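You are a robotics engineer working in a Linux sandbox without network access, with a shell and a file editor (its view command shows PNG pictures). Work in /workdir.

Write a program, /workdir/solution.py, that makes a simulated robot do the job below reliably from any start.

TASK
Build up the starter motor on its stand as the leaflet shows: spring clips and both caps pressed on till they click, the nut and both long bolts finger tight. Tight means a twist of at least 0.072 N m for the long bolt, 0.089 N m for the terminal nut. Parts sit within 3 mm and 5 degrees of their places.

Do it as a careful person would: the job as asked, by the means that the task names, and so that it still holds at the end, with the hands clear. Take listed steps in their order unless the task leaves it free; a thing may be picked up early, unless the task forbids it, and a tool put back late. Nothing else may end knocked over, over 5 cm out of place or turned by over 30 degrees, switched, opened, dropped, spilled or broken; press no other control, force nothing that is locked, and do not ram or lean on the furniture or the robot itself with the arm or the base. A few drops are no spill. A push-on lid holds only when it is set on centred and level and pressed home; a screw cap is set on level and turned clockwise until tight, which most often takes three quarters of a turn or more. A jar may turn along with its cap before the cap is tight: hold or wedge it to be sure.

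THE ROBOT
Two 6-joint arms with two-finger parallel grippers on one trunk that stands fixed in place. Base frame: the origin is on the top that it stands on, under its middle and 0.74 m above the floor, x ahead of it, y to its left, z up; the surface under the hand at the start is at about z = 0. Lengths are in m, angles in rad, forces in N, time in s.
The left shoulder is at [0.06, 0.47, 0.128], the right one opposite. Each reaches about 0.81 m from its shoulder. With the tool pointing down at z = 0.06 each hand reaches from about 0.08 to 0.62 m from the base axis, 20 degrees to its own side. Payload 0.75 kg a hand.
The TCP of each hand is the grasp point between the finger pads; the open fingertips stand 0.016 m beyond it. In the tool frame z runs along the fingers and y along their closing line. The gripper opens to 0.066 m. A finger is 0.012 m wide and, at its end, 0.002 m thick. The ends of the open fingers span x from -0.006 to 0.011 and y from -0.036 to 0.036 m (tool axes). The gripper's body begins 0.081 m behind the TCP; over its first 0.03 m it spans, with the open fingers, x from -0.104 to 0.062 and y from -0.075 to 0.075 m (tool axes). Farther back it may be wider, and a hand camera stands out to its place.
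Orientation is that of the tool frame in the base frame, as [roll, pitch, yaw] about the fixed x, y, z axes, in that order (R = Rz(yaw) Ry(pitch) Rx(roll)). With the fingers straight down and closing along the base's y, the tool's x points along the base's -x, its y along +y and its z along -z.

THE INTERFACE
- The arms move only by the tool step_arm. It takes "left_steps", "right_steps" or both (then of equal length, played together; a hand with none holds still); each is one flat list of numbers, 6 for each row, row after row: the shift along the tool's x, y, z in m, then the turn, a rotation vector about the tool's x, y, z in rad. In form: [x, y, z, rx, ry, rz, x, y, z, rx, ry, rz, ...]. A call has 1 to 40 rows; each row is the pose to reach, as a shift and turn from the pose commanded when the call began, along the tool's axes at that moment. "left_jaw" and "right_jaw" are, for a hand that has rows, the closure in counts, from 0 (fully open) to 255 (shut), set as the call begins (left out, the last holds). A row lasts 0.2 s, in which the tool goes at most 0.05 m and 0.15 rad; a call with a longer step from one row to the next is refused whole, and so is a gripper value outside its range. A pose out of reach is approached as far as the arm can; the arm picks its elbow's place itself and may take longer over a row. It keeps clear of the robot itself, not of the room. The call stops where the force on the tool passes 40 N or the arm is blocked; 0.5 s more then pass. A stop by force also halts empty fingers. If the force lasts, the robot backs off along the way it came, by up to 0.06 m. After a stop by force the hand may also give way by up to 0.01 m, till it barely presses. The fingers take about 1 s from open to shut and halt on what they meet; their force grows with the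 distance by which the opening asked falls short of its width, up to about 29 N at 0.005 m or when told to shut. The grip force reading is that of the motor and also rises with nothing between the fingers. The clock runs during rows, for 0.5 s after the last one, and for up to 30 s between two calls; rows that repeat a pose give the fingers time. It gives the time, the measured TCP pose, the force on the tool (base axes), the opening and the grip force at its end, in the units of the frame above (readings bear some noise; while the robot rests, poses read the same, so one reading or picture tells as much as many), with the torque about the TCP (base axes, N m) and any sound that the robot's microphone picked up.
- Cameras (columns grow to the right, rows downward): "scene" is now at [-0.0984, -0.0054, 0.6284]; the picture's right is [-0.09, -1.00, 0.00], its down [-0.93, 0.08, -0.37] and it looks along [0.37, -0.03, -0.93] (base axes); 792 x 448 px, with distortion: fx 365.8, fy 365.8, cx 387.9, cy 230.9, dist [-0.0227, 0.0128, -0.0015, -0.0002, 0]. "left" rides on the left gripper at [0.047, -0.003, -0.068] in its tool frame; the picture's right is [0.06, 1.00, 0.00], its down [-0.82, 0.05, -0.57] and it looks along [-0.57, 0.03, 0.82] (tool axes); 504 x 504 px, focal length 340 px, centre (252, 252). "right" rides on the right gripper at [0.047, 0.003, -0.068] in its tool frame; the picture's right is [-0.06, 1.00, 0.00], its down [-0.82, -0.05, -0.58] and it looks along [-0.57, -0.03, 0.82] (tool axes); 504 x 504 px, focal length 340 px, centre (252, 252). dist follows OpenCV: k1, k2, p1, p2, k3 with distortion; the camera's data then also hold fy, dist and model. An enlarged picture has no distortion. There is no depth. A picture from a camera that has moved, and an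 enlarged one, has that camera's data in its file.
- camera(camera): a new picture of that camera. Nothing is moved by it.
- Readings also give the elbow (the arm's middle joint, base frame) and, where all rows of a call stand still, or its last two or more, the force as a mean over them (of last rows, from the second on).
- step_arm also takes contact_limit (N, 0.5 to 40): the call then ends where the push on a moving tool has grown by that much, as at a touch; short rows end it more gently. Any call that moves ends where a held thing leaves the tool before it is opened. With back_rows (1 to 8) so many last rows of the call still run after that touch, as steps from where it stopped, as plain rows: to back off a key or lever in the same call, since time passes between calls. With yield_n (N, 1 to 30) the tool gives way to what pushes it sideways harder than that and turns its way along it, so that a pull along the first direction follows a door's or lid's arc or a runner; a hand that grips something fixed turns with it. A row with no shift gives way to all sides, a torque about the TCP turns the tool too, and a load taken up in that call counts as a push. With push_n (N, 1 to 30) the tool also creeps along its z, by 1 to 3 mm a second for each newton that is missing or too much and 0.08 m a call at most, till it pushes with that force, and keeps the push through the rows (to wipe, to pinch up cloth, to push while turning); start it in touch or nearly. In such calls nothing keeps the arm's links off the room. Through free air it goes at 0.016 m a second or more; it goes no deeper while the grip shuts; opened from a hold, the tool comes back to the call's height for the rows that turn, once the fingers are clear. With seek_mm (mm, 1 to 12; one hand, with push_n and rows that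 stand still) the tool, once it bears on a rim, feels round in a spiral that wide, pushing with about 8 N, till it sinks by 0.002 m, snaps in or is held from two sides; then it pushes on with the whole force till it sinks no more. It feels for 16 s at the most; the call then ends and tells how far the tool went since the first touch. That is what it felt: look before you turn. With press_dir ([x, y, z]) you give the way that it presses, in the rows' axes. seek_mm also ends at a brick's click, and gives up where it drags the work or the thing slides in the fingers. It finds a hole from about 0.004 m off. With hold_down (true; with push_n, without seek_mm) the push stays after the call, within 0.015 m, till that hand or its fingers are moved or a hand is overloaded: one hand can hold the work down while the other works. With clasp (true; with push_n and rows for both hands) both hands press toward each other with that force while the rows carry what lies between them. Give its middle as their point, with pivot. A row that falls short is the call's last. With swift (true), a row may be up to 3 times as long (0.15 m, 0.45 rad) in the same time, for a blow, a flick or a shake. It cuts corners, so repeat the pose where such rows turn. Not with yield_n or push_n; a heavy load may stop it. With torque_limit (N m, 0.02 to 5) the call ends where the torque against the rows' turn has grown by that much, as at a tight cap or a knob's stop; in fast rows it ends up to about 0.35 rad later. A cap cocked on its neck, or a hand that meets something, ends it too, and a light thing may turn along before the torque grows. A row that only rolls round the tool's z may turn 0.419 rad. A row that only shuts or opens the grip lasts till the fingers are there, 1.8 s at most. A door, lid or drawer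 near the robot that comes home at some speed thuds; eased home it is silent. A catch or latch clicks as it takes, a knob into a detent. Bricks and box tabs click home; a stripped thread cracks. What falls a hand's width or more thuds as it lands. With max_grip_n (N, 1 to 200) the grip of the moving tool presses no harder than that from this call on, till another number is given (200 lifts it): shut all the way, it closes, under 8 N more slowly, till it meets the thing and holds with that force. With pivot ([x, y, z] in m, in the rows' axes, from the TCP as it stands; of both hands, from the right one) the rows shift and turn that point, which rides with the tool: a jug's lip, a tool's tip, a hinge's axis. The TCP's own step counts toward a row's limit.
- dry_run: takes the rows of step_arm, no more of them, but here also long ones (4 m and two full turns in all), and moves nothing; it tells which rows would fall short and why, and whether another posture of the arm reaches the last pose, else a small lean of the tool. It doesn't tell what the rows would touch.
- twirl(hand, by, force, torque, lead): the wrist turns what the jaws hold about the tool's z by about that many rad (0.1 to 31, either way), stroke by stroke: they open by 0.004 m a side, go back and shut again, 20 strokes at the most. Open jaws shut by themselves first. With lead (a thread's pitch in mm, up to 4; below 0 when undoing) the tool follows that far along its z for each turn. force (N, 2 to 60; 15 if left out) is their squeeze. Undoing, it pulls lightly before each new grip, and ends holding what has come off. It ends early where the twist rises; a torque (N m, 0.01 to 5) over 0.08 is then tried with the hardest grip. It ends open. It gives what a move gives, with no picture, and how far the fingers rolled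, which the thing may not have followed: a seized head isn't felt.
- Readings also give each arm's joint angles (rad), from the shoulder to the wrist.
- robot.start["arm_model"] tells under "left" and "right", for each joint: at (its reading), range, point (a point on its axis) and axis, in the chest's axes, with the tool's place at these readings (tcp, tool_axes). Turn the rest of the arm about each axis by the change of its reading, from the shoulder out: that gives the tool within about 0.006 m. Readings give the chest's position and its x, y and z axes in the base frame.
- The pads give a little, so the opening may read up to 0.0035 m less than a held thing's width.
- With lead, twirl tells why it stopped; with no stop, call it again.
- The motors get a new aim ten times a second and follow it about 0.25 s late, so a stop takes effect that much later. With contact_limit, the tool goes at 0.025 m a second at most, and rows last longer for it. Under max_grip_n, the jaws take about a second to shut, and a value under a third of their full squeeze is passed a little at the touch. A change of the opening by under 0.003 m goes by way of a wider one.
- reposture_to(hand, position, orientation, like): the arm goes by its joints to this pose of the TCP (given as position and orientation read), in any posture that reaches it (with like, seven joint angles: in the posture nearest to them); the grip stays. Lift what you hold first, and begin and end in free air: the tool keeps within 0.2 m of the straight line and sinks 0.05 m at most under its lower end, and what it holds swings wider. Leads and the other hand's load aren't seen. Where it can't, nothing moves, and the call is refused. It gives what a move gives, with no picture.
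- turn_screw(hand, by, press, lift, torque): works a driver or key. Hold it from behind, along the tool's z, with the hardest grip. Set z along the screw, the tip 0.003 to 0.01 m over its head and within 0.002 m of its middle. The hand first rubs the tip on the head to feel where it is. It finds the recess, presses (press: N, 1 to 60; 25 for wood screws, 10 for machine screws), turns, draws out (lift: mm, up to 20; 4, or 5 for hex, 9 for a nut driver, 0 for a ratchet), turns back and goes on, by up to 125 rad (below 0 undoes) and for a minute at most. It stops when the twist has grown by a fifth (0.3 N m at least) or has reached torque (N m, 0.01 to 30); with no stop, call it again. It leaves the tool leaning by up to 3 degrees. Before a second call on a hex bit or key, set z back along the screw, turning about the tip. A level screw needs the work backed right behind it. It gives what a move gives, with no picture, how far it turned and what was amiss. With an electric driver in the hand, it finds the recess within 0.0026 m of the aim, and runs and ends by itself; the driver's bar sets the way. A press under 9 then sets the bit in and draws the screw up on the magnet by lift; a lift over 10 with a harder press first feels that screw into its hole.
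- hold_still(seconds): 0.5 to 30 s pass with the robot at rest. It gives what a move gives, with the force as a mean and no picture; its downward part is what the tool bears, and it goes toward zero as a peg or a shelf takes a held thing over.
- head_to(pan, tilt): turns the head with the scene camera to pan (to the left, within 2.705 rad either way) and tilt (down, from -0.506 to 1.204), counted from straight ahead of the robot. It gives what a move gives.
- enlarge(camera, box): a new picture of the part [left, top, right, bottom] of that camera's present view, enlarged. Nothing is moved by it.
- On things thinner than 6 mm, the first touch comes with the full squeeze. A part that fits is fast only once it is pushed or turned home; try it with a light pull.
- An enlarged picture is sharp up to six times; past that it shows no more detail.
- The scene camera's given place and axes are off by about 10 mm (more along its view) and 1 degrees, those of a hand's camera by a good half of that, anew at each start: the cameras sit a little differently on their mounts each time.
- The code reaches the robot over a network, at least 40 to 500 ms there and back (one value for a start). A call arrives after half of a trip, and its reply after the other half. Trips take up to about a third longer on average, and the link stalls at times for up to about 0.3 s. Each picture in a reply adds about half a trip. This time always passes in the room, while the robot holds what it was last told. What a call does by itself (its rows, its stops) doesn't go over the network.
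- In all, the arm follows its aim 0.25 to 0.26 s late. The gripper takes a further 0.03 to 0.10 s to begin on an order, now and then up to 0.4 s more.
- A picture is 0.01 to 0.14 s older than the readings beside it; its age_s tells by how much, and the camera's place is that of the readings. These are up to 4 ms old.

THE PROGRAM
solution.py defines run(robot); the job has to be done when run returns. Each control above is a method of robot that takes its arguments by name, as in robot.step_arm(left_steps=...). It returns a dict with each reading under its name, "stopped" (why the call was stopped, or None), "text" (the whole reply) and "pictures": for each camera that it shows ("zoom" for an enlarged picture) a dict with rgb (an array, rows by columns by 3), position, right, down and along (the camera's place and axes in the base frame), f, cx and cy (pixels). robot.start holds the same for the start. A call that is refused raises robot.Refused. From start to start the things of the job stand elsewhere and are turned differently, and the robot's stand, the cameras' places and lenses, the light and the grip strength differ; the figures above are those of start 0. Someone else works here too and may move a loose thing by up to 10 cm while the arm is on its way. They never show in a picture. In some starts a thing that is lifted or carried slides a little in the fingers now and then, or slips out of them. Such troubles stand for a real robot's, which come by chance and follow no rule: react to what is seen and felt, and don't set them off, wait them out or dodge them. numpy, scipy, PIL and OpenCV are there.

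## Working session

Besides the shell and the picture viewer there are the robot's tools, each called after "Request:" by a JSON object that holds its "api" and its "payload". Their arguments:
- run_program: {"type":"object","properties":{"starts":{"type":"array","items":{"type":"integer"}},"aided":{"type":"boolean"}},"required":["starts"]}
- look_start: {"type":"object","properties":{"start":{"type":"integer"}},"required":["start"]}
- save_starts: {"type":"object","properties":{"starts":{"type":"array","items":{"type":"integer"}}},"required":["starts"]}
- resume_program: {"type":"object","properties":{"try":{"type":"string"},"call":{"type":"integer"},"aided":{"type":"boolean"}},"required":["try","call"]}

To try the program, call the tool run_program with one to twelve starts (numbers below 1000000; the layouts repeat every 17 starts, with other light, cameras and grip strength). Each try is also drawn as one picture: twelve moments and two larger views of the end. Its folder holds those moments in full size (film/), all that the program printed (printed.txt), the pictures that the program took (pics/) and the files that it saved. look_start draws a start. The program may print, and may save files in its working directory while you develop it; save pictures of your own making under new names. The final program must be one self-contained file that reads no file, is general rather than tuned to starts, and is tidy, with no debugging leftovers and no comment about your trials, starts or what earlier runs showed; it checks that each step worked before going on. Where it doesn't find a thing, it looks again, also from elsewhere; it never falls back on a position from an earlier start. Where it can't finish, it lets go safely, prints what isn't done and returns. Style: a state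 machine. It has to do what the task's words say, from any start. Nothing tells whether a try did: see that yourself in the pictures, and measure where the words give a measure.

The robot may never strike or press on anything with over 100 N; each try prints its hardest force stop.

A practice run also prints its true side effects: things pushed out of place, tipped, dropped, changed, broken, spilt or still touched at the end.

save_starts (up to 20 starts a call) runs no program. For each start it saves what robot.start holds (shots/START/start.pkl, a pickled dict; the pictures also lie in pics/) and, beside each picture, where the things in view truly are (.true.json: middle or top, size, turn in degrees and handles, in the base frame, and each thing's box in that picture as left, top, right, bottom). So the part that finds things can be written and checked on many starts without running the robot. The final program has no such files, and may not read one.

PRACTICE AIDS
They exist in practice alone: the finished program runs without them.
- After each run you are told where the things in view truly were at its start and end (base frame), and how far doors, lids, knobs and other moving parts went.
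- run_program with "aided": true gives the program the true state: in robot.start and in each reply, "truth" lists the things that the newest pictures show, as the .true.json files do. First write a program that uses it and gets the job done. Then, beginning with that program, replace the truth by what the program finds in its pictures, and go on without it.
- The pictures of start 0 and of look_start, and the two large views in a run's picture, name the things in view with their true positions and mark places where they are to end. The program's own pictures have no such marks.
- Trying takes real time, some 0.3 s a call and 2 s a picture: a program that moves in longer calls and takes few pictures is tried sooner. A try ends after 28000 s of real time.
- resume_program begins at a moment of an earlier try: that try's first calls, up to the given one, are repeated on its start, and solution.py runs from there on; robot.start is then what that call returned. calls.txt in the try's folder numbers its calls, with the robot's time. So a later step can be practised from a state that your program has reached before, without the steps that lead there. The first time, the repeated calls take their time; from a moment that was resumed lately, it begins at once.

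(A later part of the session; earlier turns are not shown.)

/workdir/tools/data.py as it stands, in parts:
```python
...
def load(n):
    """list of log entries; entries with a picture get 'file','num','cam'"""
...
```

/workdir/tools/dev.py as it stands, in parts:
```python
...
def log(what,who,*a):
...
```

```bash
cd /workdir && cat src/55_table* src/58_hand*
```

```text
# ---------------------------------------------------------------- what lies where

ROBOT = ("pole", "left", "right")


@dataclass(eq=False)
class Part:
    kind: Kind
    T: np.ndarray


class Table:
    """Keeps track of the stand, of the parts on it and of the loose ones."""

    def __init__(self, robot):
        self.robot, self.room = robot, Room()
        self.stand, self.rack, self.fitted, self.loose = None, None, {}, []
        self.correction = np.eye(4)
        self.room.put("table", np.eye(4), [(0, 0, 900, 900, 0, 0)])
        self.put_robot(np.eye(4))

    def put_robot(self, T):
        self.room.put("pole", T, [(0, 0, 0, 0, 50, 22), (0, 0, 0, 0, 35, 60), (0, 0, 0, 0, 27, 700)])
        for side, y in (("left", 470), ("right", -470)):
            self.room.put(side, T, [(60, y, 0, 0, 110, 22), (60, y, 0, 0, 68, 430), (-60, y, 40, 40, 15, 80)])

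    def put(self, part, T):
        part.T = T
        self.room.put(part, flat(*T[:3, 3], yaw_of(T)), part.kind.blocks)

    def forget(self, part):
        self.room.things.pop(part, None)
        self.loose = [other for other in self.loose if other is not part]

    def base_of(self, step):
        """The fitted part that gives this step's part its place."""
        return next((part for part in self.fitted.values() if part.kind is step.on), None)

    def seat(self, step):
        base = self.base_of(step).T if step.on else self.stand
        return flat(*base[:3, 3], yaw_of(base)) @ flat(*step.seat)

    def screens(self, part):
        """The things near a part that may hide some of it."""
        things = [(other.kind.shape, other.T) for other in [*self.loose, *self.fitted.values()] if other is not part]
        things += [(STAND, self.stand), (RACK, self.rack)]
        return [(shape, T, -0.2) for shape, T in things if np.linalg.norm((T - part.T)[:2, 3]) < 130]

    def motor(self):
        """The stand with all that is fitted to it, as one shape in the stand's frame."""
        shape = Shape()
        shape.add(STAND, np.eye(4))
        for part in self.fitted.values():
            shape.add(part.kind.shape, inv(self.stand) @ part.T)
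        return shape

    def overview(self):
        """The whole picture of the head's camera, and enlarged ones of the table's left and right half."""
        views = [View(self.robot.camera(camera="scene")["pictures"]["scene"])]
        for xs, ys in (((-70, 470), (-100, 430)), ((-70, 430), (100, -440))):
            corners = views[0].project([(x, y, 0) for x in xs for y in ys])
            box = np.clip([corners.min(0), corners.max(0)], 0, views[0].size).astype(int)
            views.append(View(self.robot.enlarge(camera="scene", box=box.ravel().tolist())["pictures"]["zoom"]))
        for view in views:
            view.T = self.correction @ view.T
        return views

    def find_stand(self, views):
        """Finds the stand, and by it how the head's camera truly sits."""
        fits = []
        for at in patches(views[0], (0.61, 0.1, -0.43), 70, 4)[:2]:
            for guess in (flat(at[0] + 10, at[1] + 20, z) for z in (-15, 15)):
                cov = carried(spread(10, 10, 18, 1, 1, 1), inv(guess) @ views[0].T) + spread(18, 18, 0.1, 0.01, 0.01, 4)
                fit = locate(views[1:], STAND, guess, cov, turns=np.radians(range(-21, 22, 3)))
                fits.append(refine(views[1:], STAND, fit.T, fit.T, cov, reaches=(3, 2, 1.5)))
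        fit = max(fits, key=lambda fit: fit.score, default=None)
        if fit is None or fit.score < 0.45:
            raise Trouble("the stand is not to be seen")
        self.stand = flat(*fit.T[:2, 3], 0, yaw_of(fit.T))
        self.correction = self.stand @ inv(fit.T)
        for view in views:
            view.T = self.correction @ view.T
        self.room.put("stand", self.stand, [(0, -20, 70, 95, 0, 10), (-4, 0, 41, 37, 9, 58), (0, 0, 0, 0, 37, 81.5),
                                            (0, 0, 43, 0, 7.5, 81.5), (0, -71.2, 0, 0, 22, 141), (0, -45, 0, 10, 20, 81),
                                            (*BIG_STUD, 0, 0, 4, 162), (*SMALL_STUD, 0, 0, 4, 151)])

    def find_leaflet(self, view):
        """The leaflet is white and leans back from its lower edge."""
        red, blue, light = view.tint.transpose(2, 0, 1)
        white = ((light > -0.05) & (red > 0.1) & (red < 0.3) & (blue > -0.05)).astype(np.uint8)
        _, labels, stats, middles = cv2.connectedComponentsWithStats(white)
        for n in np.argsort(-stats[1:, cv2.CC_STAT_AREA])[:4] + 1:
            x, y, _ = view.on_level(middles[n], 100)
            if x > 300 and abs(y) < 350:
                columns = np.flatnonzero((labels == n).any(0))
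                lowest = len(labels) - 1 - (labels == n)[::-1].argmax(0)[columns]
                slope, row = siegelslopes(lowest, columns)
                along = columns[np.abs(row + slope * columns - lowest) < 2.5]
                a, b = (view.on_level((column, row + slope * column), 0) for column in along[[0, -1]])
                T = flat(*(a + b)[:2] / 2, 0, np.arctan2(b[0] - a[0], a[1] - b[1]))
                half = np.linalg.norm(b - a) / 2 + 5
                self.room.put("leaflet", T, [(0.58 * z + 60, 0, 65, half, 0, z + 10) for z in range(0, 300, 20)])
                return

    def find_rack(self, view):
        """Finds the wooden rack that holds the armature and the bolts."""
        self.room.things.pop("rack", None)
        fits = [locate([view], RACK, flat(*at[:2]), spread(15, 15, 1, 0.3, 0.3, 8), turns=np.radians(range(-90, 90, 6)))
                for at in patches(view, (0.4, -0.12, -0.5), 45, 40)[:3]]
        fit = max(fits, key=lambda fit: fit.score, default=None)
        if fit is None or fit.score < 0.25:
            raise Trouble("the rack is not to be seen")
        self.rack = flat(*fit.T[:2, 3], 0, wrap(yaw_of(fit.T), np.pi))
        self.room.put("rack", self.rack, [(0, 0, 32, 75, 0, 54)])

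    def find_in_rack(self, view, wanted):
        self.find_rack(view)
        for kind, y in RACK_HOLES:
            if kind in wanted:
                hole = self.rack @ flat(0, y, 4)
                fit = locate([view], kind.shape, hole, spread(2, 2, 1.5, 0.7, 0.7, 10), [(RACK, self.rack, 0)], kind.turns(15))
                if fit.score > 0.3:
                    self.add(kind, fit.T, wanted)

    def add(self, kind, T, wanted):
        self.loose.append(Part(kind, T))
        self.put(self.loose[-1], T)
        wanted.remove(kind)

    def sightings(self, view, kind, count):
        """Where parts of this kind seem to stand in one view, each with how well it fits."""
        found = []
        places = [at for at in patches(view, kind.tint, kind.radius, 0.6 * kind.height)[:80]
                  if not self.room.screens(at, view.T[:3, 3], ROBOT)]
        for at in places[:count + 4]:
            off = 2 + kind.radius / 4
            fit = locate([view], kind.shape, flat(*at[:2]), spread(off, off, 1, 0.4, 0.4, 10), turns=kind.turns(10), tries=4)
            share, tint = silhouette(view, kind.shape, fit.T)
            merit = fit.score + share - 0.4 * np.linalg.norm((tint - kind.tint) / (0.3, 0.2, 1.5))
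            if fit.score > 0.35 and share > 0.5 and merit > 0.9:
                found.append((merit, kind, fit.T))
        return found

    def find_loose(self, views, wanted):
        """Finds the wanted parts, the large ones first, and strikes them from that list."""
        for large in (True, False):
            kinds = {kind for kind in wanted if (kind.radius >= 20) == large and not kind.lean}
            found = [one for view in views for kind in kinds for one in self.sightings(view, kind, wanted.count(kind))]
            for merit, kind, T in sorted(found, key=lambda one: -one[0]):
                if kind in wanted and self.room.gap(T[None, :3, 3] + (0, 0, 3), ROBOT + ("table",)) > 0.3 * kind.radius:
                    self.add(kind, flat(*T[:2, 3], 0, yaw_of(T)), wanted)

    def survey(self, wanted):
        """Looks over the table anew; gives the kinds that are wanted and were not found."""
        views, wanted = self.overview(), list(wanted)
        if self.stand is None:
            self.find_stand(views)
        for part in self.loose:
            self.forget(part)
        self.find_leaflet(views[0])
        self.find_in_rack(views[2], wanted)
        self.find_loose(views[1:], wanted)
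        return wanted


# ---------------------------------------------------------------- one hand, its camera and what it holds

class Hand(Arm):
    """An arm that looks at things and holds a part; hold is that part's pose in the tool frame."""

    def __init__(self, robot, side, table):
        super().__init__(robot, side, table.room)
        self.table, self.sign = table, 1 if side == "left" else -1
        self.part = self.hold = None
        self.calibrated = False
        self.parking = upright(210, 330 * self.sign, 290, -0.6 * self.sign)

    def park(self):
        self.travel(self.parking, rest=0)

    def facing(self, point, distance, yaw, lean):
        """The tool pose from which the camera sees a point a little above its picture's middle."""
        T = upright(0, 0, 0, yaw, lean)
        T[:3, 3] = point - apply(T @ self.lens, (0, -0.15 * distance, distance))
        return T

    def screens(self):
        """What the hand itself hides from its camera."""
        held = [(self.part.kind.shape, self.tool @ self.hold, 0.8)] if self.part else []
        return [(fingers(self.width), self.tool, 1.2 if self.calibrated else 6)] + held

    def sight(self, view, shape, T, cov, others=(), turns=(0,), least=0.3):
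        """Finds a thing that is expected at T and learns from it where the camera is. Gives its pose or None."""
        view.T, doubt = self.camera_doubt()
        doubt = carried(doubt + spread(0.4, 0.4, 0.4, 0.15, 0.15, 0.15), inv(T) @ view.T)
        fit = locate([view], shape, T, cov + doubt, self.screens() + list(others), turns)
        log("sight", self, view, shape, fit, self.screens() + list(others))
        if fit.score < least:
            return None
        expected, before = fit.prior if cov[5, 5] > 0.01 else T, inv(view.T) @ fit.seen
        self.learn_camera(expected @ inv(before), carried(fit.doubt + cov, before))
        view.T = self.camera_doubt()[0]
        return blend(expected, cov, view.T @ before, fit.doubt)

    def sight_motor(self, view, others=()):
        turns = (0,) if self.calibrated else (-0.04, 0, 0.04)
        return self.sight(view, self.table.motor(), self.table.stand, spread(*[0.03] * 6), others, turns) is not None

    def sight_fingers(self, view):
        """Learns from the fingers how the camera sits on the hand."""
        view.T = self.mount()
        fit = locate([view], fingers(self.width), np.eye(4), carried(self.P[self.MOUNT, self.MOUNT], view.T))
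        log("fingers", self, view, fingers(self.width), fit, ())
        if fit.score > 0.4:
            self.learn_mount(inv(fit.seen) @ view.T, carried(fit.doubt, inv(view.T)))

    def sight_held(self, view, cov):
        """Finds the held part between the fingers; cov tells how it may have moved there, in tool axes."""
        view.T, shape = self.mount(), self.part.kind.shape
        cov = carried(cov, inv(self.hold) @ pose((self.part.kind.across, 0, FINGERTIPS - 2)))
        others = [(fingers(self.width), np.eye(4), 0.6)]
        fit = locate([view], shape, self.hold, cov, others)
        log("held", self, view, shape, fit, others)
        if fit.score > 0.3:
            self.carry(self.part, blend(self.hold, cov, fit.seen, fit.doubt))
        return fit.score > 0.3

    def calibrate(self):
        """Looks at the motor from several sides."""
        top = max([81] + [part.T[2, 3] + part.kind.height for part in self.table.fitted.values()])
        middle, seen = apply(self.table.stand, (0, -15, top - 10)), 0
        for yaw, lean, distance in ((0, 0.1, 300), (1.5, 0.1, 260), (1.3, -0.35, 260), (-1.0, 0.3, 250), (2.4, 0.1, 240),
                                    (0.6, -0.3, 200), (0.2, -0.1, 170), (1.6, -0.1, 170)):
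            goal = self.facing(middle, distance, -self.sign * yaw, lean)
            q = self.reach(goal)
            if seen < 5 and q is not None and self.gap(q, hand_points(self.OPEN)) > 12:
                self.travel(goal, self.OPEN)
                view = self.picture()
                if seen in (0, 3):
                    self.sight_fingers(view)
                seen += self.sight_motor(view)
        if seen < 3:
            raise Trouble(f"the {self.side} hand does not see the stand")
        self.calibrated = True

    def carry(self, part, hold=None):
        """Notes what the hand holds, and how."""
        self.part, self.hold = part, hold
        self.load = apply(hold, part.kind.shape.outside()) if part else np.zeros((0, 3))
        self.weight, self.foot = (part.kind.weight, hold[:3, 3]) if part else (0.0, np.array([0, 0, FINGERTIPS]))

    def grips(self):
        """Whether the fingers are as far apart as the part is wide."""
        return -4.5 < self.width - self.part.kind.width < 3 and self.width > 0.4

    def clearance(self, goal, opening, without=()):
        """The room that the hand has at a pose and on its way down to it; None if it cannot get there."""
        ways = [self.reach(flat(0, 0, rise) @ goal) for rise in (0, 15, 35)]
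        if any(q is None for q in ways):
            return None
        return min(self.gap(q, hand_points(opening), ("table", *without)) for q in ways) - 0.3 * abs(ways[0][5])

    def lower(self, goal):
        """Goes down to a pose in free air, the last of it slowly and without turning back."""
        for rise, pace in ((12, 12), (4, 4)):
            if self.tool[2, 3] > goal[2, 3] + rise + 3:
                self.move(flat(0, 0, rise) @ goal, pace=pace)
        self.move(goal, pace=3)
        log("lowered", self, self.miss(goal))
```

```bash
cd /workdir && cat src/60_job* tools/dev.py tools/mk.py tools/lib.py tools/data.py tools/servo.py
```

```text
# ---------------------------------------------------------------- the job

class Job:
    """A state machine: each state is a method that does one thing, checks it and names the next state."""

    def __init__(self, robot):
        self.robot, self.table = robot, Table(robot)
        self.hands = {side: Hand(robot, side, self.table) for side in ("left", "right")}
        self.todo = list(STEPS)
        self.hand = self.part = self.grip = self.opening = self.turn = None

    @property
    def step(self):
        return self.todo[0]

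    def run(self, state):
        while state:
            checkpoint(self, state)
            try:
                state = state()
            except Trouble as trouble:
                state = self.recover(trouble)

    def prepare(self):
        self.robot.head_to(pan=0, tilt=1.2)
        self.table.room.put("unseen", np.eye(4), [(200, 0, 300, 450, 0, 200)])
        for hand in self.hands.values():
            hand.regain_command()
            hand.park()
        del self.table.room.things["unseen"]
        return self.survey

    def survey(self):
        for hand in self.hands.values():
            if np.linalg.norm(hand.miss(hand.parking)) > 40:
                hand.park()
        missing = self.table.survey([step.kind for step in self.todo])
        log("survey", self, missing)
        return self.choose

    def choose(self):
        """Takes the part for the next step, and the hand on its side."""
        if not self.todo:
            return self.finish
        parts = [part for part in self.table.loose if part.kind is self.step.kind]
        if not parts:
            raise Trouble(f"the {self.step.kind.name} is not to be seen")
        self.part = max(parts, key=lambda part: self.table.room.gap(part.T[None, :3, 3] + (0, 0, 10), (part, "table")))
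        hand = self.hands["left" if self.part.T[1, 3] > 0 else "right"]
        if self.hand not in (None, hand):
            self.hand.park()
        self.hand = hand
        if not hand.calibrated:
            hand.calibrate()
        return self.approach

    def best_grip(self):
        """The grip and the opening that leave the hand most room at the part."""
        hand, kind, ranked = self.hand, self.part.kind, []
        for lean in (0, -0.2, 0.2, -0.4, 0.4)[:1 if kind.lean else None]:
            for turn in np.radians(kind.grips or range(0, 360, 30)):
                for spare in (20, 10):
                    grip, opening = kind.grip(turn, kind.lean + lean), min(kind.width + spare, hand.OPEN)
                    room = hand.clearance(self.part.T @ grip, opening, (self.part,))
                    if room is not None:
                        ranked.append((min(room, 8 + room / 10) - 10 * abs(lean) + spare / 5, grip, opening))
        for merit, grip, opening in sorted(ranked, key=lambda one: -one[0])[:12]:
            answer = hand.allows(flat(0, 0, 40) @ self.part.T @ grip, self.part.T @ grip)
            log("grip", self, merit, answer)
            if "every row" in answer:
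                return grip, opening
        raise Trouble(f"the {kind.name} is out of reach")

    def approach(self):
        """Goes over the part and finds it with the hand's camera."""
        hand, part, kind = self.hand, self.part, self.part.kind
        self.grip, self.opening = self.best_grip()
        for _ in range(3):
            hand.travel(flat(0, 0, max(40, kind.height - kind.tips + 10)) @ part.T @ self.grip, self.opening)
            before, slant = part.T, 1.5 if kind.lean else 0.1
            seen = hand.sight(hand.picture(), kind.shape, part.T, spread(3, 3, 0.2 + slant / 3, slant, slant, 8), self.table.screens(part), kind.turns(10))
            if seen is None:
                raise Trouble(f"the {kind.name} is not where it was")
            turn = wrap(yaw_of(seen) - yaw_of(before), np.radians(kind.period)) if kind.period else 0
            self.table.put(part, seen @ flat(0, 0, 0, wrap(yaw_of(before) + turn - yaw_of(seen))))
            log("part", self, before, part.T)
            if abs(turn) < 0.25 and np.linalg.norm((part.T - before)[:2, 3]) < 8:
                return self.grasp
            self.grip, self.opening = self.best_grip()
        raise Trouble(f"the {kind.name} is not clearly seen")

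    def grasp(self):
        hand, part = self.hand, self.part
        goal = part.T @ self.grip
        hand.lower(goal)
        hand.relax(jaw=0)
        self.table.forget(part)
        hold = inv(hand.tool) @ part.T
        hold[1, 3] = inv(self.grip)[1, 3]
        hand.carry(part, hold)
        log("grasped", self, hand.width)
        if not hand.grips():
            raise Trouble(f"the fingers missed the {part.kind.name}")
        hand.move(flat(0, 0, 65 if part.kind.lean else 30) @ goal, pace=12, rest=2)
        log("lifted", self, hand.miss(flat(0, 0, 65 if part.kind.lean else 30) @ goal))
        if not hand.grips() or not hand.sight_held(hand.picture(), spread(1.5, 0.7, 1.5, 3, 4, 2)):
            raise Trouble(f"the {part.kind.name} is not in the hand")
        return self.bring

    def goal(self, rise=0.0):
        """The tool pose that has the held part so far over its seat."""
        return flat(0, 0, rise) @ self.table.seat(self.step) @ flat(0, 0, 0, self.turn) @ inv(self.hand.hold)

    def bring(self):
        """Carries the part over its seat, turned the way that suits the hand best."""
        hand, step, ranked = self.hand, self.step, []
        period = step.kind.period if step.kind.period >= 180 else 15
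        for self.turn in np.radians(range(0, 360, period)):
            goal = self.goal()
            ways = [hand.reach(self.goal(rise)) for rise in (step.entry + 20, 0)]
            if all(q is not None for q in ways):
                facing = np.arctan2(-goal[1, 0], -goal[0, 0]) - yaw_of(self.table.stand)
                off = min([abs(wrap(facing - aim)) for aim in np.radians(step.aims)], default=0)
                ranked.append((-5 * off - abs(ways[1][5]), self.turn))
        if not ranked:
            raise Trouble(f"the place of the {step.kind.name} is out of reach")
        self.turn = max(ranked)[1]
        hand.travel(self.goal(step.entry + 10))
        return self.align

    def look_at_seat(self, cov):
        hand, base = self.hand, self.table.base_of(self.step)
        view = hand.picture()
        if not hand.grips() or not hand.sight_held(view, cov):
            raise Trouble(f"the {self.part.kind.name} is no longer in the hand")
        hand.sight_motor(view)
        if base:
            seen = hand.sight(view, base.kind.shape, base.T, spread(0.3, 0.3, 0.2, 0.15, 0.15, 0.4), self.table.screens(base))
            if seen is not None:
                self.table.put(base, seen)

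    def align(self):
        """Lines the part up with its seat by what the camera shows of both."""
        hand, step = self.hand, self.step
        for rise in (6, 3, 2):
            self.look_at_seat(spread(1, 0.4, 1, 1.5, 2, 1))
            goal = self.goal(step.entry + rise)
            off, turn = hand.miss(goal), rotvec(goal @ inv(hand.tool))
            log("align", self, off, np.degrees(turn))
            hand.move(goal, pace=4)
            if np.hypot(*off[:2]) < 1.5 and np.linalg.norm(turn) < 0.03:
                break
        return self.insert

    def insert(self):
        """Lowers the part by stages, and stops where it does not follow."""
        hand, step = self.hand, self.step
        hand.move(self.goal(step.entry + 1.5), pace=3)
        hand.settle(self.goal(step.entry + 1.5))
        log("entry", self, hand.miss(self.goal(step.entry + 1.5)))
        for rise in np.linspace(step.entry, 0, int(step.entry / 8) + 2)[1:]:
            hand.move(self.goal(rise), pace=3, push=0)
            miss = hand.miss(self.goal(rise))
            log("stage", self, rise, miss)
            if miss[2] < -4:
                break
        for force in (3, 6) + (12, 20) * step.click:
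            hand.move(self.goal(rise), pace=3, push=force)
            log("pushed", self, force, hand.miss(self.goal()))
        hand.picture()
        return self.release

    def release(self):
        hand, part = self.hand, self.part
        hand.relax()
        T = hand.tool @ hand.hold
        hand.carry(None)
        hand.relax(jaw=part.kind.width + 9)
        self.table.put(part, T)
        hand.move(flat(0, 0, max(35, part.kind.height - part.kind.tips + 10)) @ hand.tool, pace=10, rest=2)
        return self.verify

    def verify(self):
        hand, part, step = self.hand, self.part, self.step
        view = hand.picture()
        hand.sight_motor(view, [(part.kind.shape, part.T, 1.5)])
        seen = hand.sight(view, part.kind.shape, part.T, spread(1, 1, 2, 1.5, 1.5, 3), self.table.screens(part))
        seat = self.table.seat(step) @ flat(0, 0, 0, self.turn)
        log("verify", self, seat, part.T, seen)
        if seen is None:
            raise Trouble(f"the {part.kind.name} is not to be seen in its place")
        self.table.put(part, flat(*seen[:3, 3], yaw_of(seen)))
        return self.tighten if step.torque else self.book

    def tighten(self):
        hand, part, step = self.hand, self.part, self.step
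        goals = [part.T @ flat(0, 0, 0, turn) @ upright(0, 0, part.kind.tips + FINGERTIPS) for turn in np.radians(HEXAGON)]
        goal = min((goal for goal in goals if hand.reach(goal) is not None), key=lambda goal: abs(hand.reach(goal)[5]))
        hand.travel(flat(0, 0, 25) @ goal, part.kind.width + 10)
        hand.lower(goal)
        hand.relax()
        for _ in range(3):
            reply = hand.take(self.robot.twirl(hand=hand.side, by=31, force=12, torque=1.4 * step.torque, lead=1.25 if part.kind is nut else 0.8))
            log("twirled", self, hand.miss(goal), hand.width)
            if "tight" in reply["text"] or "rises" in reply["text"] or "rose" in reply["text"]:
                break
        hand.regain_command()
        hand.move(flat(0, 0, 35) @ hand.tool, pace=10, rest=2)
        seen = hand.sight(hand.picture(), part.kind.shape, flat(0, 0, -3) @ part.T, spread(1, 1, 3, 1.5, 1.5, 8), self.table.screens(part), part.kind.turns(10))
        log("verify", self, self.table.seat(step), part.T, seen)
        if seen is not None:
            self.table.put(part, flat(*seen[:3, 3], yaw_of(seen)))
        return self.book

    def book(self):
        self.table.fitted[self.todo.pop(0)] = self.part
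        return self.choose

    def recover(self, trouble):
        log("trouble", self, trouble)
        return None

    def finish(self):
        for hand in self.hands.values():
            hand.park()


# ---------------------------------------------------------------- development only
import pickle, time, traceback, io, base64, zlib
np.set_printoptions(precision=1,suppress=True,linewidth=200)
LOG=[]; FITS=[]; SERVO=[]; CK={}; NOTE=open('note.txt','w'); CTX={'job':None,'t':0}
NAMES={id(v):k for k,v in list(globals().items()) if isinstance(v,(Shape,Kind))}
def note(*a):
    print(LOG[-1]['n'] if LOG else 0,*a,file=NOTE); NOTE.flush()
def tw(T):
    t=twist(T); return np.r_[t[:3],np.degrees(t[3:])].round(2)
class Rec:
    def __init__(s,robot,n=0): s.r=robot; s.start=robot.start; s.n=n; s.Refused=robot.Refused; s.keep('start',{},robot.start)
    def keep(s,name,k,r):
        e={a:b for a,b in r.items() if a not in('pictures','arm_model')}
        e['pictures']={c:{a:b for a,b in p.items() if a!='rgb'} for c,p in r.get('pictures',{}).items()}
        CTX['t']=r.get('time_s',CTX['t'])
        if 'truth' in r: CTX['truth']=r['truth']
        LOG.append(dict(n=s.n,call=name,args=dict(k),reply=e,wall=time.time()))
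    def __getattr__(s,name):
        def f(**k):
            s.n+=1
            r=getattr(s.r,name)(**k); s.keep(name,k,r)
            if r.get('stopped'): note('STOPPED',name,r['stopped'])
            odd=[l for l in r.get('text','').splitlines() if not l.startswith(('left_','right_','time_s','chest','head pan','left joints','right joints','stops so','every row','taken'))]
            if odd and name not in('camera','enlarge','dry_run'): note('  said:',' | '.join(odd)[:400])
            return r
        return f
def fmt(x):
    if isinstance(x,np.ndarray): return str(tw(x) if x.shape==(4,4) else x)
    if isinstance(x,(float,np.floating)): return f'{x:.1f}'
    if isinstance(x,list): return str([getattr(k,'name',k) for k in x])
    return str(x)
def truth_of(job,T):
    """nearest true thing, in the stand's frame of this run"""
    if not CTX.get('truth'): return ''
    W=job.table.stand@inv(flat(185.5,5))
    t=min(CTX['truth'],key=lambda t:np.linalg.norm(apply(W,(t['centre'][0]*1e3,t['centre'][1]*1e3,t['foot_top_z'][0]*1e3))-T[:3,3]))
    return f"TRUE {t['name'][-8:]} {np.array(t['centre'][:2])*1e3-(185.5,5)} z{[round(1e3*z) for z in t['foot_top_z']]} yaw {t['yaw']} tilt {t['tilt']}"
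def log(what,who,*a):
    if what in('sight','held','fingers'):
        view,shape,fit,others=a; nm=NAMES.get(id(shape),'fingers' if what=='fingers' else 'motor')
        FITS.append(dict(n=LOG[-1]['n'],what=what,name=nm,cam=view.T.copy(),shape=shape if nm in('motor','fingers') else None,fit=dict(fit.__dict__),others=[(NAMES.get(id(o),who.width),U,g) for o,U,g in others]))
        if FITS[-1]['shape'] is not None: FITS[-1]['shape']=dict(shape.__dict__)
        d=inv(fit.prior)@fit.T
        note('   ',what,nm,round(fit.score,2),fit.count,tw(d),'±',np.sqrt(np.diag(fit.doubt))[:5]*[1,1,1,57,57] if fit.doubt is not None else '')
    elif what=='follow':
        start,path,push,rest,moved=a; SERVO.append(dict(n=LOG[-1]['n'],side=who.side,start=start,path=np.array(path),push=push,rest=rest,moved=moved,heading=who.heading.copy(),q=who.q.copy(),qc=who.solve(who.command,who.q),load=who.loads(who.q),part=who.part.kind.name if who.part else None,rise=who.chain(who.q)[2][2],trim=who.trim.copy()))
    elif what=='verify':
        seat,T,seen=a; S=who.table.stand
        note(' ',what,'felt',tw(inv(flat(*seat[:3,3]))@T@inv(flat(0,0,0,yaw_of(seat)))),'seen',None if seen is None else tw(inv(flat(*seat[:3,3]))@seen@inv(flat(0,0,0,yaw_of(seat)))),truth_of(who,T))
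    elif what=='part':
        note(' ',what,tw(inv(a[0])@a[1]),(inv(who.table.stand)@a[1])[:3,3],round(np.degrees(yaw_of(a[1]))),truth_of(who,a[1]))
    else: note(' ',what,*map(fmt,a))
class Pk(pickle.Pickler):
    def persistent_id(s,o):
        if isinstance(o,Rec): return ('robot',0)
        if isinstance(o,type) and globals().get(o.__name__) is o: return ('name',o.__name__)
        if isinstance(o,(Kind,Shape)) and id(o) in NAMES: return ('name',NAMES[id(o)])
        if isinstance(o,Step): return ('step',STEPS.index(o))
def checkpoint(job,state):
    b=io.BytesIO(); Pk(b).dump(job); CK[job.robot.n]=(state.__name__,len(STEPS)-len(job.todo),zlib.compress(b.getvalue()))
    note(f"[{CTX['t']:.0f}s]",state.__name__.upper(),job.todo[0].kind.name if job.todo and state.__name__=='choose' else '')
    if STOP(job,state.__name__): raise SystemExit
    if state.__name__=='choose': save()
def save(): pickle.dump(LOG,open('log.pkl','wb')); pickle.dump(SERVO,open('servo.pkl','wb')); pickle.dump(FITS,open('fits.pkl','wb')); pickle.dump(CK,open('ck.pkl','wb'))
def restore(blob,robot):
    class Un(pickle.Unpickler):
        def persistent_load(s,p): return robot if p[0]=='robot' else STEPS[p[1]] if p[0]=='step' else globals()[p[1]]
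    return Un(io.BytesIO(zlib.decompress(blob))).load()
def run(robot):
    try:
        if RESUME:
            n,state,blob=RESUME; job=restore(base64.b64decode(blob),Rec(robot,n)); HOOK(job); job.run(getattr(job,state))
        else:
            job=Job(Rec(robot)); HOOK(job); job.run(job.prepare)
    except SystemExit: pass
    except Exception: note(traceback.format_exc()); print(traceback.format_exc()[-600:])
    finally: save()
RESUME=None
STOP=lambda job,state: False
HOOK=lambda job: None
"""mk.py [--stop N] [--resume rundir call] [--extra file]: development build"""
import sys,glob,pickle,base64
a=sys.argv[1:]; src=''.join(open(f).read() for f in sorted(glob.glob('/workdir/src/[1-6]*.py')))+open('/workdir/tools/dev.py').read()
if '--stop' in a: src+=f"STOP=lambda job,state: len(STEPS)-len(job.todo)>={a[a.index('--stop')+1]}\n"
if '--resume' in a:
    d,n=a[a.index('--resume')+1:][:2]; d=glob.glob(f'/workdir/runs/{d}*')[0]; ck=pickle.load(open(d+'/ck.pkl','rb')); st,k,b=ck[int(n)]
    src+=f"RESUME=({n},{st!r},{base64.b64encode(b)!r})\n"; print(d,n,st,k)
if '--extra' in a: src+=open(a[a.index('--extra')+1]).read()
open('/workdir/solution.py','w').write(src)
"""offline access to the sources"""
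import glob,sys
sys.path.insert(0,'/workdir/tools')
from data import *
for _f in sorted(glob.glob('/workdir/src/[0-6]*.py')):
    exec(compile(open(_f).read(),_f,'exec'))
def overlay(view,items,sc=1,crop=None,label=None):
    im=cv2.resize(view.rgb[:,:,::-1],None,fx=sc,fy=sc,interpolation=cv2.INTER_CUBIC).copy()
    cols=[(0,255,255),(255,0,255),(255,255,0),(0,255,0),(0,128,255)]
    allp=[]
    for k,it in enumerate(items):
        sh,T=it[:2]; t=Trace(view,sh,T,it[2] if len(it)>2 else ())
        for p in t.pixels:
            q=(p+0.5)*sc-0.5; x,y=int(round(q[0])),int(round(q[1])); im[y:y+1+(sc>1.9),x:x+1+(sc>1.9)]=cols[k%5]
        allp.append(t.pixels)
    if crop is not None:
        c=(np.vstack(allp[:1]).mean(0)*sc).astype(int) if len(allp[0]) else np.array(im.shape[1::-1])//2
        x=int(np.clip(c[0]-crop//2,0,max(0,im.shape[1]-crop))); y=int(np.clip(c[1]-crop//2,0,max(0,im.shape[0]-crop))); im=im[y:y+crop,x:x+crop].copy()
    if label: cv2.putText(im,str(label),(3,14),0,0.45,(255,255,255),1)
    return im
def sheet(ims,cols,out='/tmp/a.png'):
    h=max(i.shape[0] for i in ims); w=max(i.shape[1] for i in ims); rows=(len(ims)+cols-1)//cols
    W=np.zeros((h*rows,w*cols,3),np.uint8)
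    for k,i in enumerate(ims): W[(k//cols)*h:(k//cols)*h+i.shape[0],(k%cols)*w:(k%cols)*w+i.shape[1]]=i
    cv2.imwrite(out,W)
def tw(T): 
    t=twist(T); return np.r_[t[:3],np.degrees(t[3:])].round(2)
import pickle,glob,json,os,numpy as np,cv2
np.set_printoptions(precision=4,suppress=True,linewidth=200)
def rundir(n): return glob.glob(f'/workdir/runs/{int(n):03d}_*')[0]
def load(n):
    """list of log entries; entries with a picture get 'file','num','cam'"""
    d=n if isinstance(n,str) else rundir(n)
    L=pickle.load(open(d+'/log.pkl','rb'))
    fs=sorted([f for f in glob.glob(d+'/pics/*.png') if not os.path.basename(f).startswith('000')],key=lambda f:int(os.path.basename(f).split('_')[0]))
    E=[e for e in L if e['call'] in('camera','enlarge')]
    if len(E)!=len(fs): print('mismatch',len(E),len(fs))
    for e,f in zip(E[::-1],fs[::-1]):
        e['file']=f; e['num']=int(os.path.basename(f).split('_')[0]); e['cam']=e['args']['camera']
    return L
def pic(e):
    p=dict(list(e['reply']['pictures'].values())[0]); p['rgb']=cv2.imread(e['file'])[:,:,::-1].copy(); return p
import sys; sys.path.insert(0,'/workdir/tools')
from lib import *
class R: pass
def servo(run,side,start):
    L=load(run); r=R(); r.start=pickle.load(open(f'/workdir/shots/{start}/start.pkl','rb')); a=Arm(r,side,None); qc=a.q.copy(); out=[]
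    for e in L[1:]:
        k=e['args']; rep=e['reply']
        if e['call']=='step_arm' and side+'_steps' in k:
            st=np.reshape(k[side+'_steps'],(-1,6)); C=a.command; q0=a.q.copy(); rows=[]
            for s in st:
                T=C@pose(s[:3]*1e3,s[3:]); qc=a.solve(T,qc); rows.append(qc)
            a.command=T; a.take(rep); _,_,J=a.chain(a.q); J[:3]/=1e3
            W=np.r_[rep.get(side+'_mean force',rep[side+'_ft_force']),rep[side+'_wrist_torque']]
            out.append(dict(n=e['n'],qc=qc,q=a.q.copy(),q0=q0,rows=np.array(rows),tau=-J.T@W,load=a.loads(a.q),J=J,W=W))
    return out,a
if __name__=='__main__':
    np.set_printoptions(precision=1,suppress=True,linewidth=200,formatter={'float':lambda x:f'{x:6.1f}'})
    O,a=servo(sys.argv[1],sys.argv[2],int(sys.argv[3]))
    for o in O: print(o['n'],'move',np.clip(1e3*(o['q']-o['q0']),-99,99),'lead',1e3*(o['qc']-o['q']),'tau/K',1e3*o['tau']/a.STIFFNESS,round(o['load'][0],2))
```

```bash
cd /workdir && python - <<'E'
import pickle
for s in (0,1,2):
    L=pickle.load(open(f'runs/015_start{s}/log.pkl','rb'))
    for e in L:
        if e['call']=='twirl':
            print(s,e['n'],e['args'])
            print('\n'.join(l for l in e['reply']['text'].splitlines() if not l.startswith(('left_','chest','head'))))
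            print([k for k in e['reply'] if k not in('text',)])
E
```

```text
0 217 {'hand': 'right', 'by': 31, 'force': 12, 'torque': 0.12459999999999999, 'lead': 1.25}
time_s: 399.6
right_position: [0.186, -0.059, 0.1623]
right_orientation: [-3.098, -0.002, 1.333]
right_ft_force: [1.2, 2.6, 4.0]
right_mean force: [0.72, 2.46, 4.33]
right_wrist_torque: [-0.16, -0.04, 0.07]
right_width: 0.066
right_grip_force: 0.1
right_joint angles: [1.253, 0.255, 0.0, 1.456, 0.044, 1.433, 3.054]
right_elbow: [0.1012, -0.3414, 0.4013]
fingers rolled: 6.929
strokes: 7
['stopped', 'time_s', 'left_position', 'left_orientation', 'left_ft_force', 'left_mean force', 'left_wrist_torque', 'left_width', 'left_grip_force', 'left_joint angles', 'left_elbow', 'right_position', 'right_orientation', 'right_ft_force', 'right_mean force', 'right_wrist_torque', 'right_width', 'right_grip_force', 'right_joint angles', 'right_elbow', 'chest position', 'chest axes', 'head pan, tilt', 'fingers rolled', 'strokes', 'truth', 'pictures']
0 218 {'hand': 'right', 'by': 31, 'force': 12, 'torque': 0.12459999999999999, 'lead': 1.25}
time_s: 474.9
right_position: [0.1868, -0.0594, 0.1645]
right_orientation: [-3.084, 0.005, 1.323]
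right_ft_force: [0.0, 1.0, 3.0]
right_mean force: [0.01, 1.95, 4.25]
right_wrist_torque: [-0.19, 0.0, 0.07]
right_width: 0.066
right_grip_force: 0.0
right_joint angles: [1.244, 0.258, 0.0, 1.443, 0.058, 1.449, 3.054]
right_elbow: [0.104, -0.3404, 0.4019]
fingers rolled: 0.052
strokes: 3
['stopped', 'time_s', 'left_position', 'left_orientation', 'left_ft_force', 'left_mean force', 'left_wrist_torque', 'left_width', 'left_grip_force', 'left_joint angles', 'left_elbow', 'right_position', 'right_orientation', 'right_ft_force', 'right_mean force', 'right_wrist_torque', 'right_width', 'right_grip_force', 'right_joint angles', 'right_elbow', 'chest position', 'chest axes', 'head pan, tilt', 'fingers rolled', 'strokes', 'truth', 'pictures']
0 219 {'hand': 'right', 'by': 31, 'force': 12, 'torque': 0.12459999999999999, 'lead': 1.25}
time_s: 545.7
right_position: [0.1851, -0.0586, 0.1708]
right_orientation: [-3.087, -0.005, 1.639]
right_ft_force: [-0.3, -2.9, 0.2]
right_mean force: [-1.2, -4.29, -0.01]
right_wrist_torque: [0.18, 0.0, -0.02]
right_width: 0.0128
right_grip_force: 9.8
right_joint angles: [1.251, 0.26, 0.0, 1.419, 0.052, 1.478, 2.749]
right_elbow: [0.1024, -0.3419, 0.4006]
fingers rolled: 0.279
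strokes: 2
stopped: the grip shut on nothing
['stopped', 'time_s', 'left_position', 'left_orientation', 'left_ft_force', 'left_mean force', 'left_wrist_torque', 'left_width', 'left_grip_force', 'left_joint angles', 'left_elbow', 'right_position', 'right_orientation', 'right_ft_force', 'right_mean force', 'right_wrist_torque', 'right_width', 'right_grip_force', 'right_joint angles', 'right_elbow', 'chest position', 'chest axes', 'head pan, tilt', 'fingers rolled', 'strokes', 'truth', 'pictures']
1 230 {'hand': 'right', 'by': 31, 'force': 12, 'torque': 0.12459999999999999, 'lead': 1.25}
time_s: 394.8
right_position: [0.1869, -0.0602, 0.1673]
right_orientation: [-3.113, 0.002, 1.339]
right_ft_force: [-0.3, 0.2, 2.8]
right_mean force: [-0.93, -0.13, 3.22]
right_wrist_torque: [-0.15, -0.06, 0.0]
right_width: 0.0662
right_grip_force: 0.0
right_joint angles: [1.258, 0.25, 0.0, 1.443, 0.028, 1.45, 3.056]
right_elbow: [0.1013, -0.3424, 0.4054]
fingers rolled: 2.827
strokes: 5
['stopped', 'time_s', 'left_position', 'left_orientation', 'left_ft_force', 'left_mean force', 'left_wrist_torque', 'left_width', 'left_grip_force', 'left_joint angles', 'left_elbow', 'right_position', 'right_orientation', 'right_ft_force', 'right_mean force', 'right_wrist_torque', 'right_width', 'right_grip_force', 'right_joint angles', 'right_elbow', 'chest position', 'chest axes', 'head pan, tilt', 'fingers rolled', 'strokes', 'truth', 'pictures']
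1 231 {'hand': 'right', 'by': 31, 'force': 12, 'torque': 0.12459999999999999, 'lead': 1.25}
time_s: 434.8
right_position: [0.1861, -0.0629, 0.2093]
right_orientation: [-3.105, 0.029, 1.34]
right_ft_force: [-3.2, -11.6, -8.2]
right_wrist_torque: [0.38, -0.06, 0.01]
right_width: 0.0654
right_grip_force: 0.0
right_joint angles: [1.255, 0.253, 0.0, 1.3, 0.033, 1.62, 3.056]
right_elbow: [0.1013, -0.3424, 0.4054]
stopped: the force on the tool changed by as much as was asked; the commanded pose is now the measured one
fingers rolled: 0.0
strokes: 0
['stopped', 'time_s', 'left_position', 'left_orientation', 'left_ft_force', 'left_wrist_torque', 'left_width', 'left_grip_force', 'left_joint angles', 'left_elbow', 'right_position', 'right_orientation', 'right_ft_force', 'right_wrist_torque', 'right_width', 'right_grip_force', 'right_joint angles', 'right_elbow', 'chest position', 'chest axes', 'head pan, tilt', 'fingers rolled', 'strokes', 'truth', 'pictures']
1 232 {'hand': 'right', 'by': 31, 'force': 12, 'torque': 0.12459999999999999, 'lead': 1.25}
time_s: 440.7
right_position: [0.1864, -0.0625, 0.2104]
right_orientation: [-3.107, 0.026, 1.337]
right_ft_force: [0.5, 3.2, 0.4]
right_mean force: [1.12, 3.0, 1.75]
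right_wrist_torque: [-0.22, 0.09, 0.03]
right_width: 0.0
right_grip_force: 0.0
right_joint angles: [1.255, 0.251, 0.0, 1.299, 0.033, 1.62, 3.06]
right_elbow: [0.1013, -0.3424, 0.4054]
fingers rolled: 0.0
strokes: 0
stopped: the jaws are shut, and hold nothing
['stopped', 'time_s', 'left_position', 'left_orientation', 'left_ft_force', 'left_mean force', 'left_wrist_torque', 'left_width', 'left_grip_force', 'left_joint angles', 'left_elbow', 'right_position', 'right_orientation', 'right_ft_force', 'right_mean force', 'right_wrist_torque', 'right_width', 'right_grip_force', 'right_joint angles', 'right_elbow', 'chest position', 'chest axes', 'head pan, tilt', 'fingers rolled', 'strokes', 'truth', 'pictures']
2 213 {'hand': 'right', 'by': 31, 'force': 12, 'torque': 0.12459999999999999, 'lead': 1.25}
time_s: 436.0
right_position: [0.1974, -0.0683, 0.1561]
right_orientation: [-3.119, 0.066, 1.843]
right_ft_force: [-0.5, -0.1, 2.4]
right_mean force: [0.17, 1.61, 2.36]
right_wrist_torque: [-0.17, 0.03, -0.04]
right_width: 0.0654
right_grip_force: 0.2
right_joint angles: [1.25, 0.283, 0.0, 1.436, -0.017, 1.489, 2.55]
right_elbow: [0.1039, -0.3371, 0.4017]
fingers rolled: 5.044
strokes: 6
['stopped', 'time_s', 'left_position', 'left_orientation', 'left_ft_force', 'left_mean force', 'left_wrist_torque', 'left_width', 'left_grip_force', 'left_joint angles', 'left_elbow', 'right_position', 'right_orientation', 'right_ft_force', 'right_mean force', 'right_wrist_torque', 'right_width', 'right_grip_force', 'right_joint angles', 'right_elbow', 'chest position', 'chest axes', 'head pan, tilt', 'fingers rolled', 'strokes', 'truth', 'pictures']
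2 214 {'hand': 'right', 'by': 31, 'force': 12, 'torque': 0.12459999999999999, 'lead': 1.25}
time_s: 500.2
right_position: [0.1989, -0.0678, 0.1894]
right_orientation: [-3.087, 0.065, 2.156]
right_ft_force: [-1.6, -6.6, -4.9]
right_wrist_torque: [0.38, -0.06, 0.01]
right_width: 0.0655
right_grip_force: 0.2
right_joint angles: [1.246, 0.286, 0.0, 1.319, -0.017, 1.618, 2.234]
right_elbow: [0.1073, -0.3373, 0.4]
stopped: the force on the tool changed by as much as was asked; the commanded pose is now the measured one
fingers rolled: 0.035
strokes: 2
['stopped', 'time_s', 'left_position', 'left_orientation', 'left_ft_force', 'left_wrist_torque', 'left_width', 'left_grip_force', 'left_joint angles', 'left_elbow', 'right_position', 'right_orientation', 'right_ft_force', 'right_wrist_torque', 'right_width', 'right_grip_force', 'right_joint angles', 'right_elbow', 'chest position', 'chest axes', 'head pan, tilt', 'fingers rolled', 'strokes', 'truth', 'pictures']
2 215 {'hand': 'right', 'by': 31, 'force': 12, 'torque': 0.12459999999999999, 'lead': 1.25}
time_s: 506.4
right_position: [0.1988, -0.0678, 0.1896]
right_orientation: [-3.089, 0.065, 2.15]
right_ft_force: [2.3, 5.3, 1.3]
right_mean force: [2.15, 5.75, 2.2]
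right_wrist_torque: [-0.23, 0.05, -0.03]
right_width: 0.0001
right_grip_force: 0.0
right_joint angles: [1.246, 0.286, 0.0, 1.319, -0.017, 1.616, 2.239]
right_elbow: [0.1073, -0.3373, 0.4]
fingers rolled: 0.0
strokes: 0
stopped: the jaws are shut, and hold nothing
['stopped', 'time_s', 'left_position', 'left_orientation', 'left_ft_force', 'left_mean force', 'left_wrist_torque', 'left_width', 'left_grip_force', 'left_joint angles', 'left_elbow', 'right_position', 'right_orientation', 'right_ft_force', 'right_mean force', 'right_wrist_torque', 'right_width', 'right_grip_force', 'right_joint angles', 'right_elbow', 'chest position', 'chest axes', 'head pan, tilt', 'fingers rolled', 'strokes', 'truth', 'pictures']
```

```bash
cd /workdir && cat runs/015_start0/note.txt | cut -c1-170 | tail -n 95
```

```text
137   stage 78.2 [ 0.1 -0.9  3.8]
138   stage 70.4 [-0.4 -0.7  1.5]
139   stage 62.6 [-1.1 -0.7 -1.3]
140   stage 54.8 [-0.5 -0.7 -1.6]
141   stage 46.9 [ 0.5 -1.2 -1.2]
142   stage 39.1 [-0.6 -0.5 -0.3]
143   stage 31.3 [ 0.  -0.5  1.9]
144   stage 23.5 [ 0.  -0.8  0.4]
145   stage 15.6 [ 0.2 -0.6  0.3]
146   stage 7.8 [ 0.2 -0.3  0.8]
147   stage 0.0 [-0.1 -1.  -2. ]
148   pushed 3 [0.4 0.8 1.4]
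149   pushed 6 [0.4 2.1 1.3]
150 [223s] RELEASE 
153 [227s] VERIFY 
154     sight motor 0.63 358 [-0.6 -1.1 -0.7 -0.   0.1  0. ] ± [0.2 0.3 0.2 0.1 0.1]
154     sight ARMATURE 0.53 257 [-0.6  2.2  1.9  0.7  0.1  0. ] ± [0.5 0.6 0.5 0.2 0.2]
154   verify felt [ 0.4 -1.6 -1.2 -0.2 -0.2  0.1] seen [-0.6 -0.   0.6  0.3 -0.   0.1] TRUE armature [-0.5  0. ] z[12, 190] yaw -68.0 tilt 0
154 [227s] BOOK 
154 [227s] CHOOSE brush holder
155 [231s] APPROACH 
156   grip 13.5 every row is in reach
158     sight HOLDER 0.68 480 [ 0.5 -1.4 -0.6 -0.1  0.1  0.2] ± [0.1 0.1 0.3 0.2 0.3]
158   part [ 0.5 -1.3 -0.1 -0.   0.   0.2] [-19.  303.5  -0.1] 3 TRUE h holder [-18.5 286. ] z[0, 16] yaw -85.0 tilt 0
158 [234s] GRASP 
161   lowered [-1.3  0.6 -1. ]
162   grasped 57.0
163   lifted [ 0.5  0.6 -0.9]
164     held HOLDER 0.63 431 [ 0.4 -0.4  0.4  0.2 -0.2  0.2] ± [0.1 0.1 0.2 0.2 0.2]
164 [242s] BRING 
165 [246s] ALIGN 
166     held HOLDER 0.59 432 [-0.  -0.  -0.1 -0.  -0.  -0.1] ± [0.1 0.1 0.2 0.2 0.2]
166     sight motor 0.69 339 [-0.  -0.  -0.4  0.   0.1 -0. ] ± [0.1 0.1 0.3 0.1 0.1]
166   align [-0.4 -1.2 -3. ] [0.1 0.4 0. ]
167 [247s] INSERT 
169   entry [0.1 0.  1.4]
170   stage 43.7 [-0.6  0.6  0.5]
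171   stage 36.4 [-0.7 -0.5 -1.3]
172   stage 29.1 [-0.9  0.   0.3]
173   stage 21.9 [-1.6  0.2  0.6]
174   stage 14.6 [-0.   0.4  1.2]
175   stage 7.3 [ 0.1  1.  -0.4]
176   stage 0.0 [0.2 0.4 0.5]
177   pushed 3 [-0.3 -1.   0.2]
178   pushed 6 [-0.3  0.   0.4]
179 [262s] RELEASE 
182 [266s] VERIFY 
183     sight motor 0.67 403 [-0.   0.  -0.1 -0.   0.  -0.1] ± [0.1 0.1 0.2 0.1 0.1]
183     sight HOLDER 0.65 439 [-0.2 -0.4 -1.1 -0.5 -0.4 -0. ] ± [0.1 0.1 0.3 0.2 0.3]
183   verify felt [ 0.4  0.2 -0.4  0.6  0.1  0.1] seen [ 0.2 -0.1 -1.4  0.1 -0.3  0. ] TRUE h holder [ -0.5 -18. ] z[141, 157] yaw -90.0 tilt 0
183 [266s] BOOK 
183 [266s] CHOOSE terminal nut
184 [270s] APPROACH 
185   grip 13.5 every row is in reach
187     sight NUT 0.55 183 [ 0.7  1.7 -1.  -0.1  0.  11.2] ± [0.5 0.1 1.2 0.6 0.7]
187   part [-1.1  1.5 -0.1 -0.  -0.   0.8] [-154.1 -218.2   -0.1] 12 TRUE er brush [-110.5 -162. ] z[0, 16] yaw -90.0 tilt 0
187 [274s] GRASP 
190   lowered [-0.4  0.2  0.4]
191   grasped 12.4
192   lifted [ 0.1 -1.1 -1.1]
193     held NUT 0.5 116 [ 1.6  1.1 -1.5  0.1 -4.4 -0.3] ± [0.3 0.5 0.8 0.7 0.7]
193 [281s] BRING 
194 [285s] ALIGN 
195     held NUT 0.5 114 [-0.2  0.5 -0.2  1.8  0.9  0.1] ± [0.3 0.4 0.8 0.7 0.7]
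195     sight motor 0.59 520 [-0.  -0.1  0.4  0.2  0.  -0.1] ± [0.1 0.1 0.3 0.1 0.1]
195   align [  1.4   0.7 -15.1] [-2.7 -0.7 -0.2]
197     held NUT 0.52 114 [-0.3  0.2  0.6  2.7  0.7  0.3] ± [0.3 0.4 0.9 0.7 0.7]
197     sight motor 0.6 451 [-0.2  0.3  0.4  0.1 -0.1  0. ] ± [0.1 0.1 0.2 0.1 0.1]
197   align [-0.2  0.4 -3.4] [-1.8 -1.4 -0.4]
199     held NUT 0.5 118 [-0.1 -0.1  0.4 -0.2  0.   0.4] ± [0.3 0.4 0.8 0.7 0.7]
199     sight motor 0.62 451 [-0.2  0.1  0.8  0.1 -0.1  0.1] ± [0.1 0.1 0.2 0.1 0.1]
199   align [-0.6  0.9 -1.8] [ 0.1  0.  -0.1]
200 [291s] INSERT 
202   entry [ 0.3 -0.1  0. ]
203   stage 7.0 [ 0.5  0.1 -3.7]
204   stage 0.0 [  0.3  -0.5 -10.4]
205   pushed 3 [-0.5 -1.3 -3.8]
206   pushed 6 [-0.4 -1.4 -3.9]
207 [300s] RELEASE 
210 [304s] VERIFY 
211     sight motor 0.56 665 [ 0.1 -0.   0.4  0.  -0.1 -0. ] ± [0.2 0.2 0.3 0.1 0.1]
211     sight NUT 0.58 180 [-0.5 -0.8 -0.2 -1.6  0.4 -0.1] ± [0.2 0.4 1.2 0.7 0.6]
211   verify felt [ 0.5  1.4  4.   1.5 -0.6  0.1] seen [ 0.2  0.6  3.6  0.  -0.5  0. ] TRUE h holder [ -0.5 -18. ] z[141, 157] yaw -90.0 tilt 0
211 [304s] TIGHTEN 
215   lowered [0.1 0.7 3. ]
217   said: fingers rolled: 6.929 | strokes: 7
217   twirled [-1.  -0.4 14.4] 66.0
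218   said: fingers rolled: 0.052 | strokes: 3
218   twirled [-1.5  0.1 12.3] 66.0
219 STOPPED twirl the grip shut on nothing
219   said: fingers rolled: 0.279 | strokes: 2 | stopped: the grip shut on nothing
219   twirled [ 0.1 -0.6  6. ] 12.8
221 STOPPED step_arm stopped in row 6 (right hand): the held thing left the tool; the commanded pose is now the measured one
221   said: stopped in row 6 (right hand): the held thing left the tool; the commanded pose is now the measured one
221   trouble the right arm was stopped: stopped in row 6 (right hand): the held thing left the tool; the commanded pose is now the measured one
```

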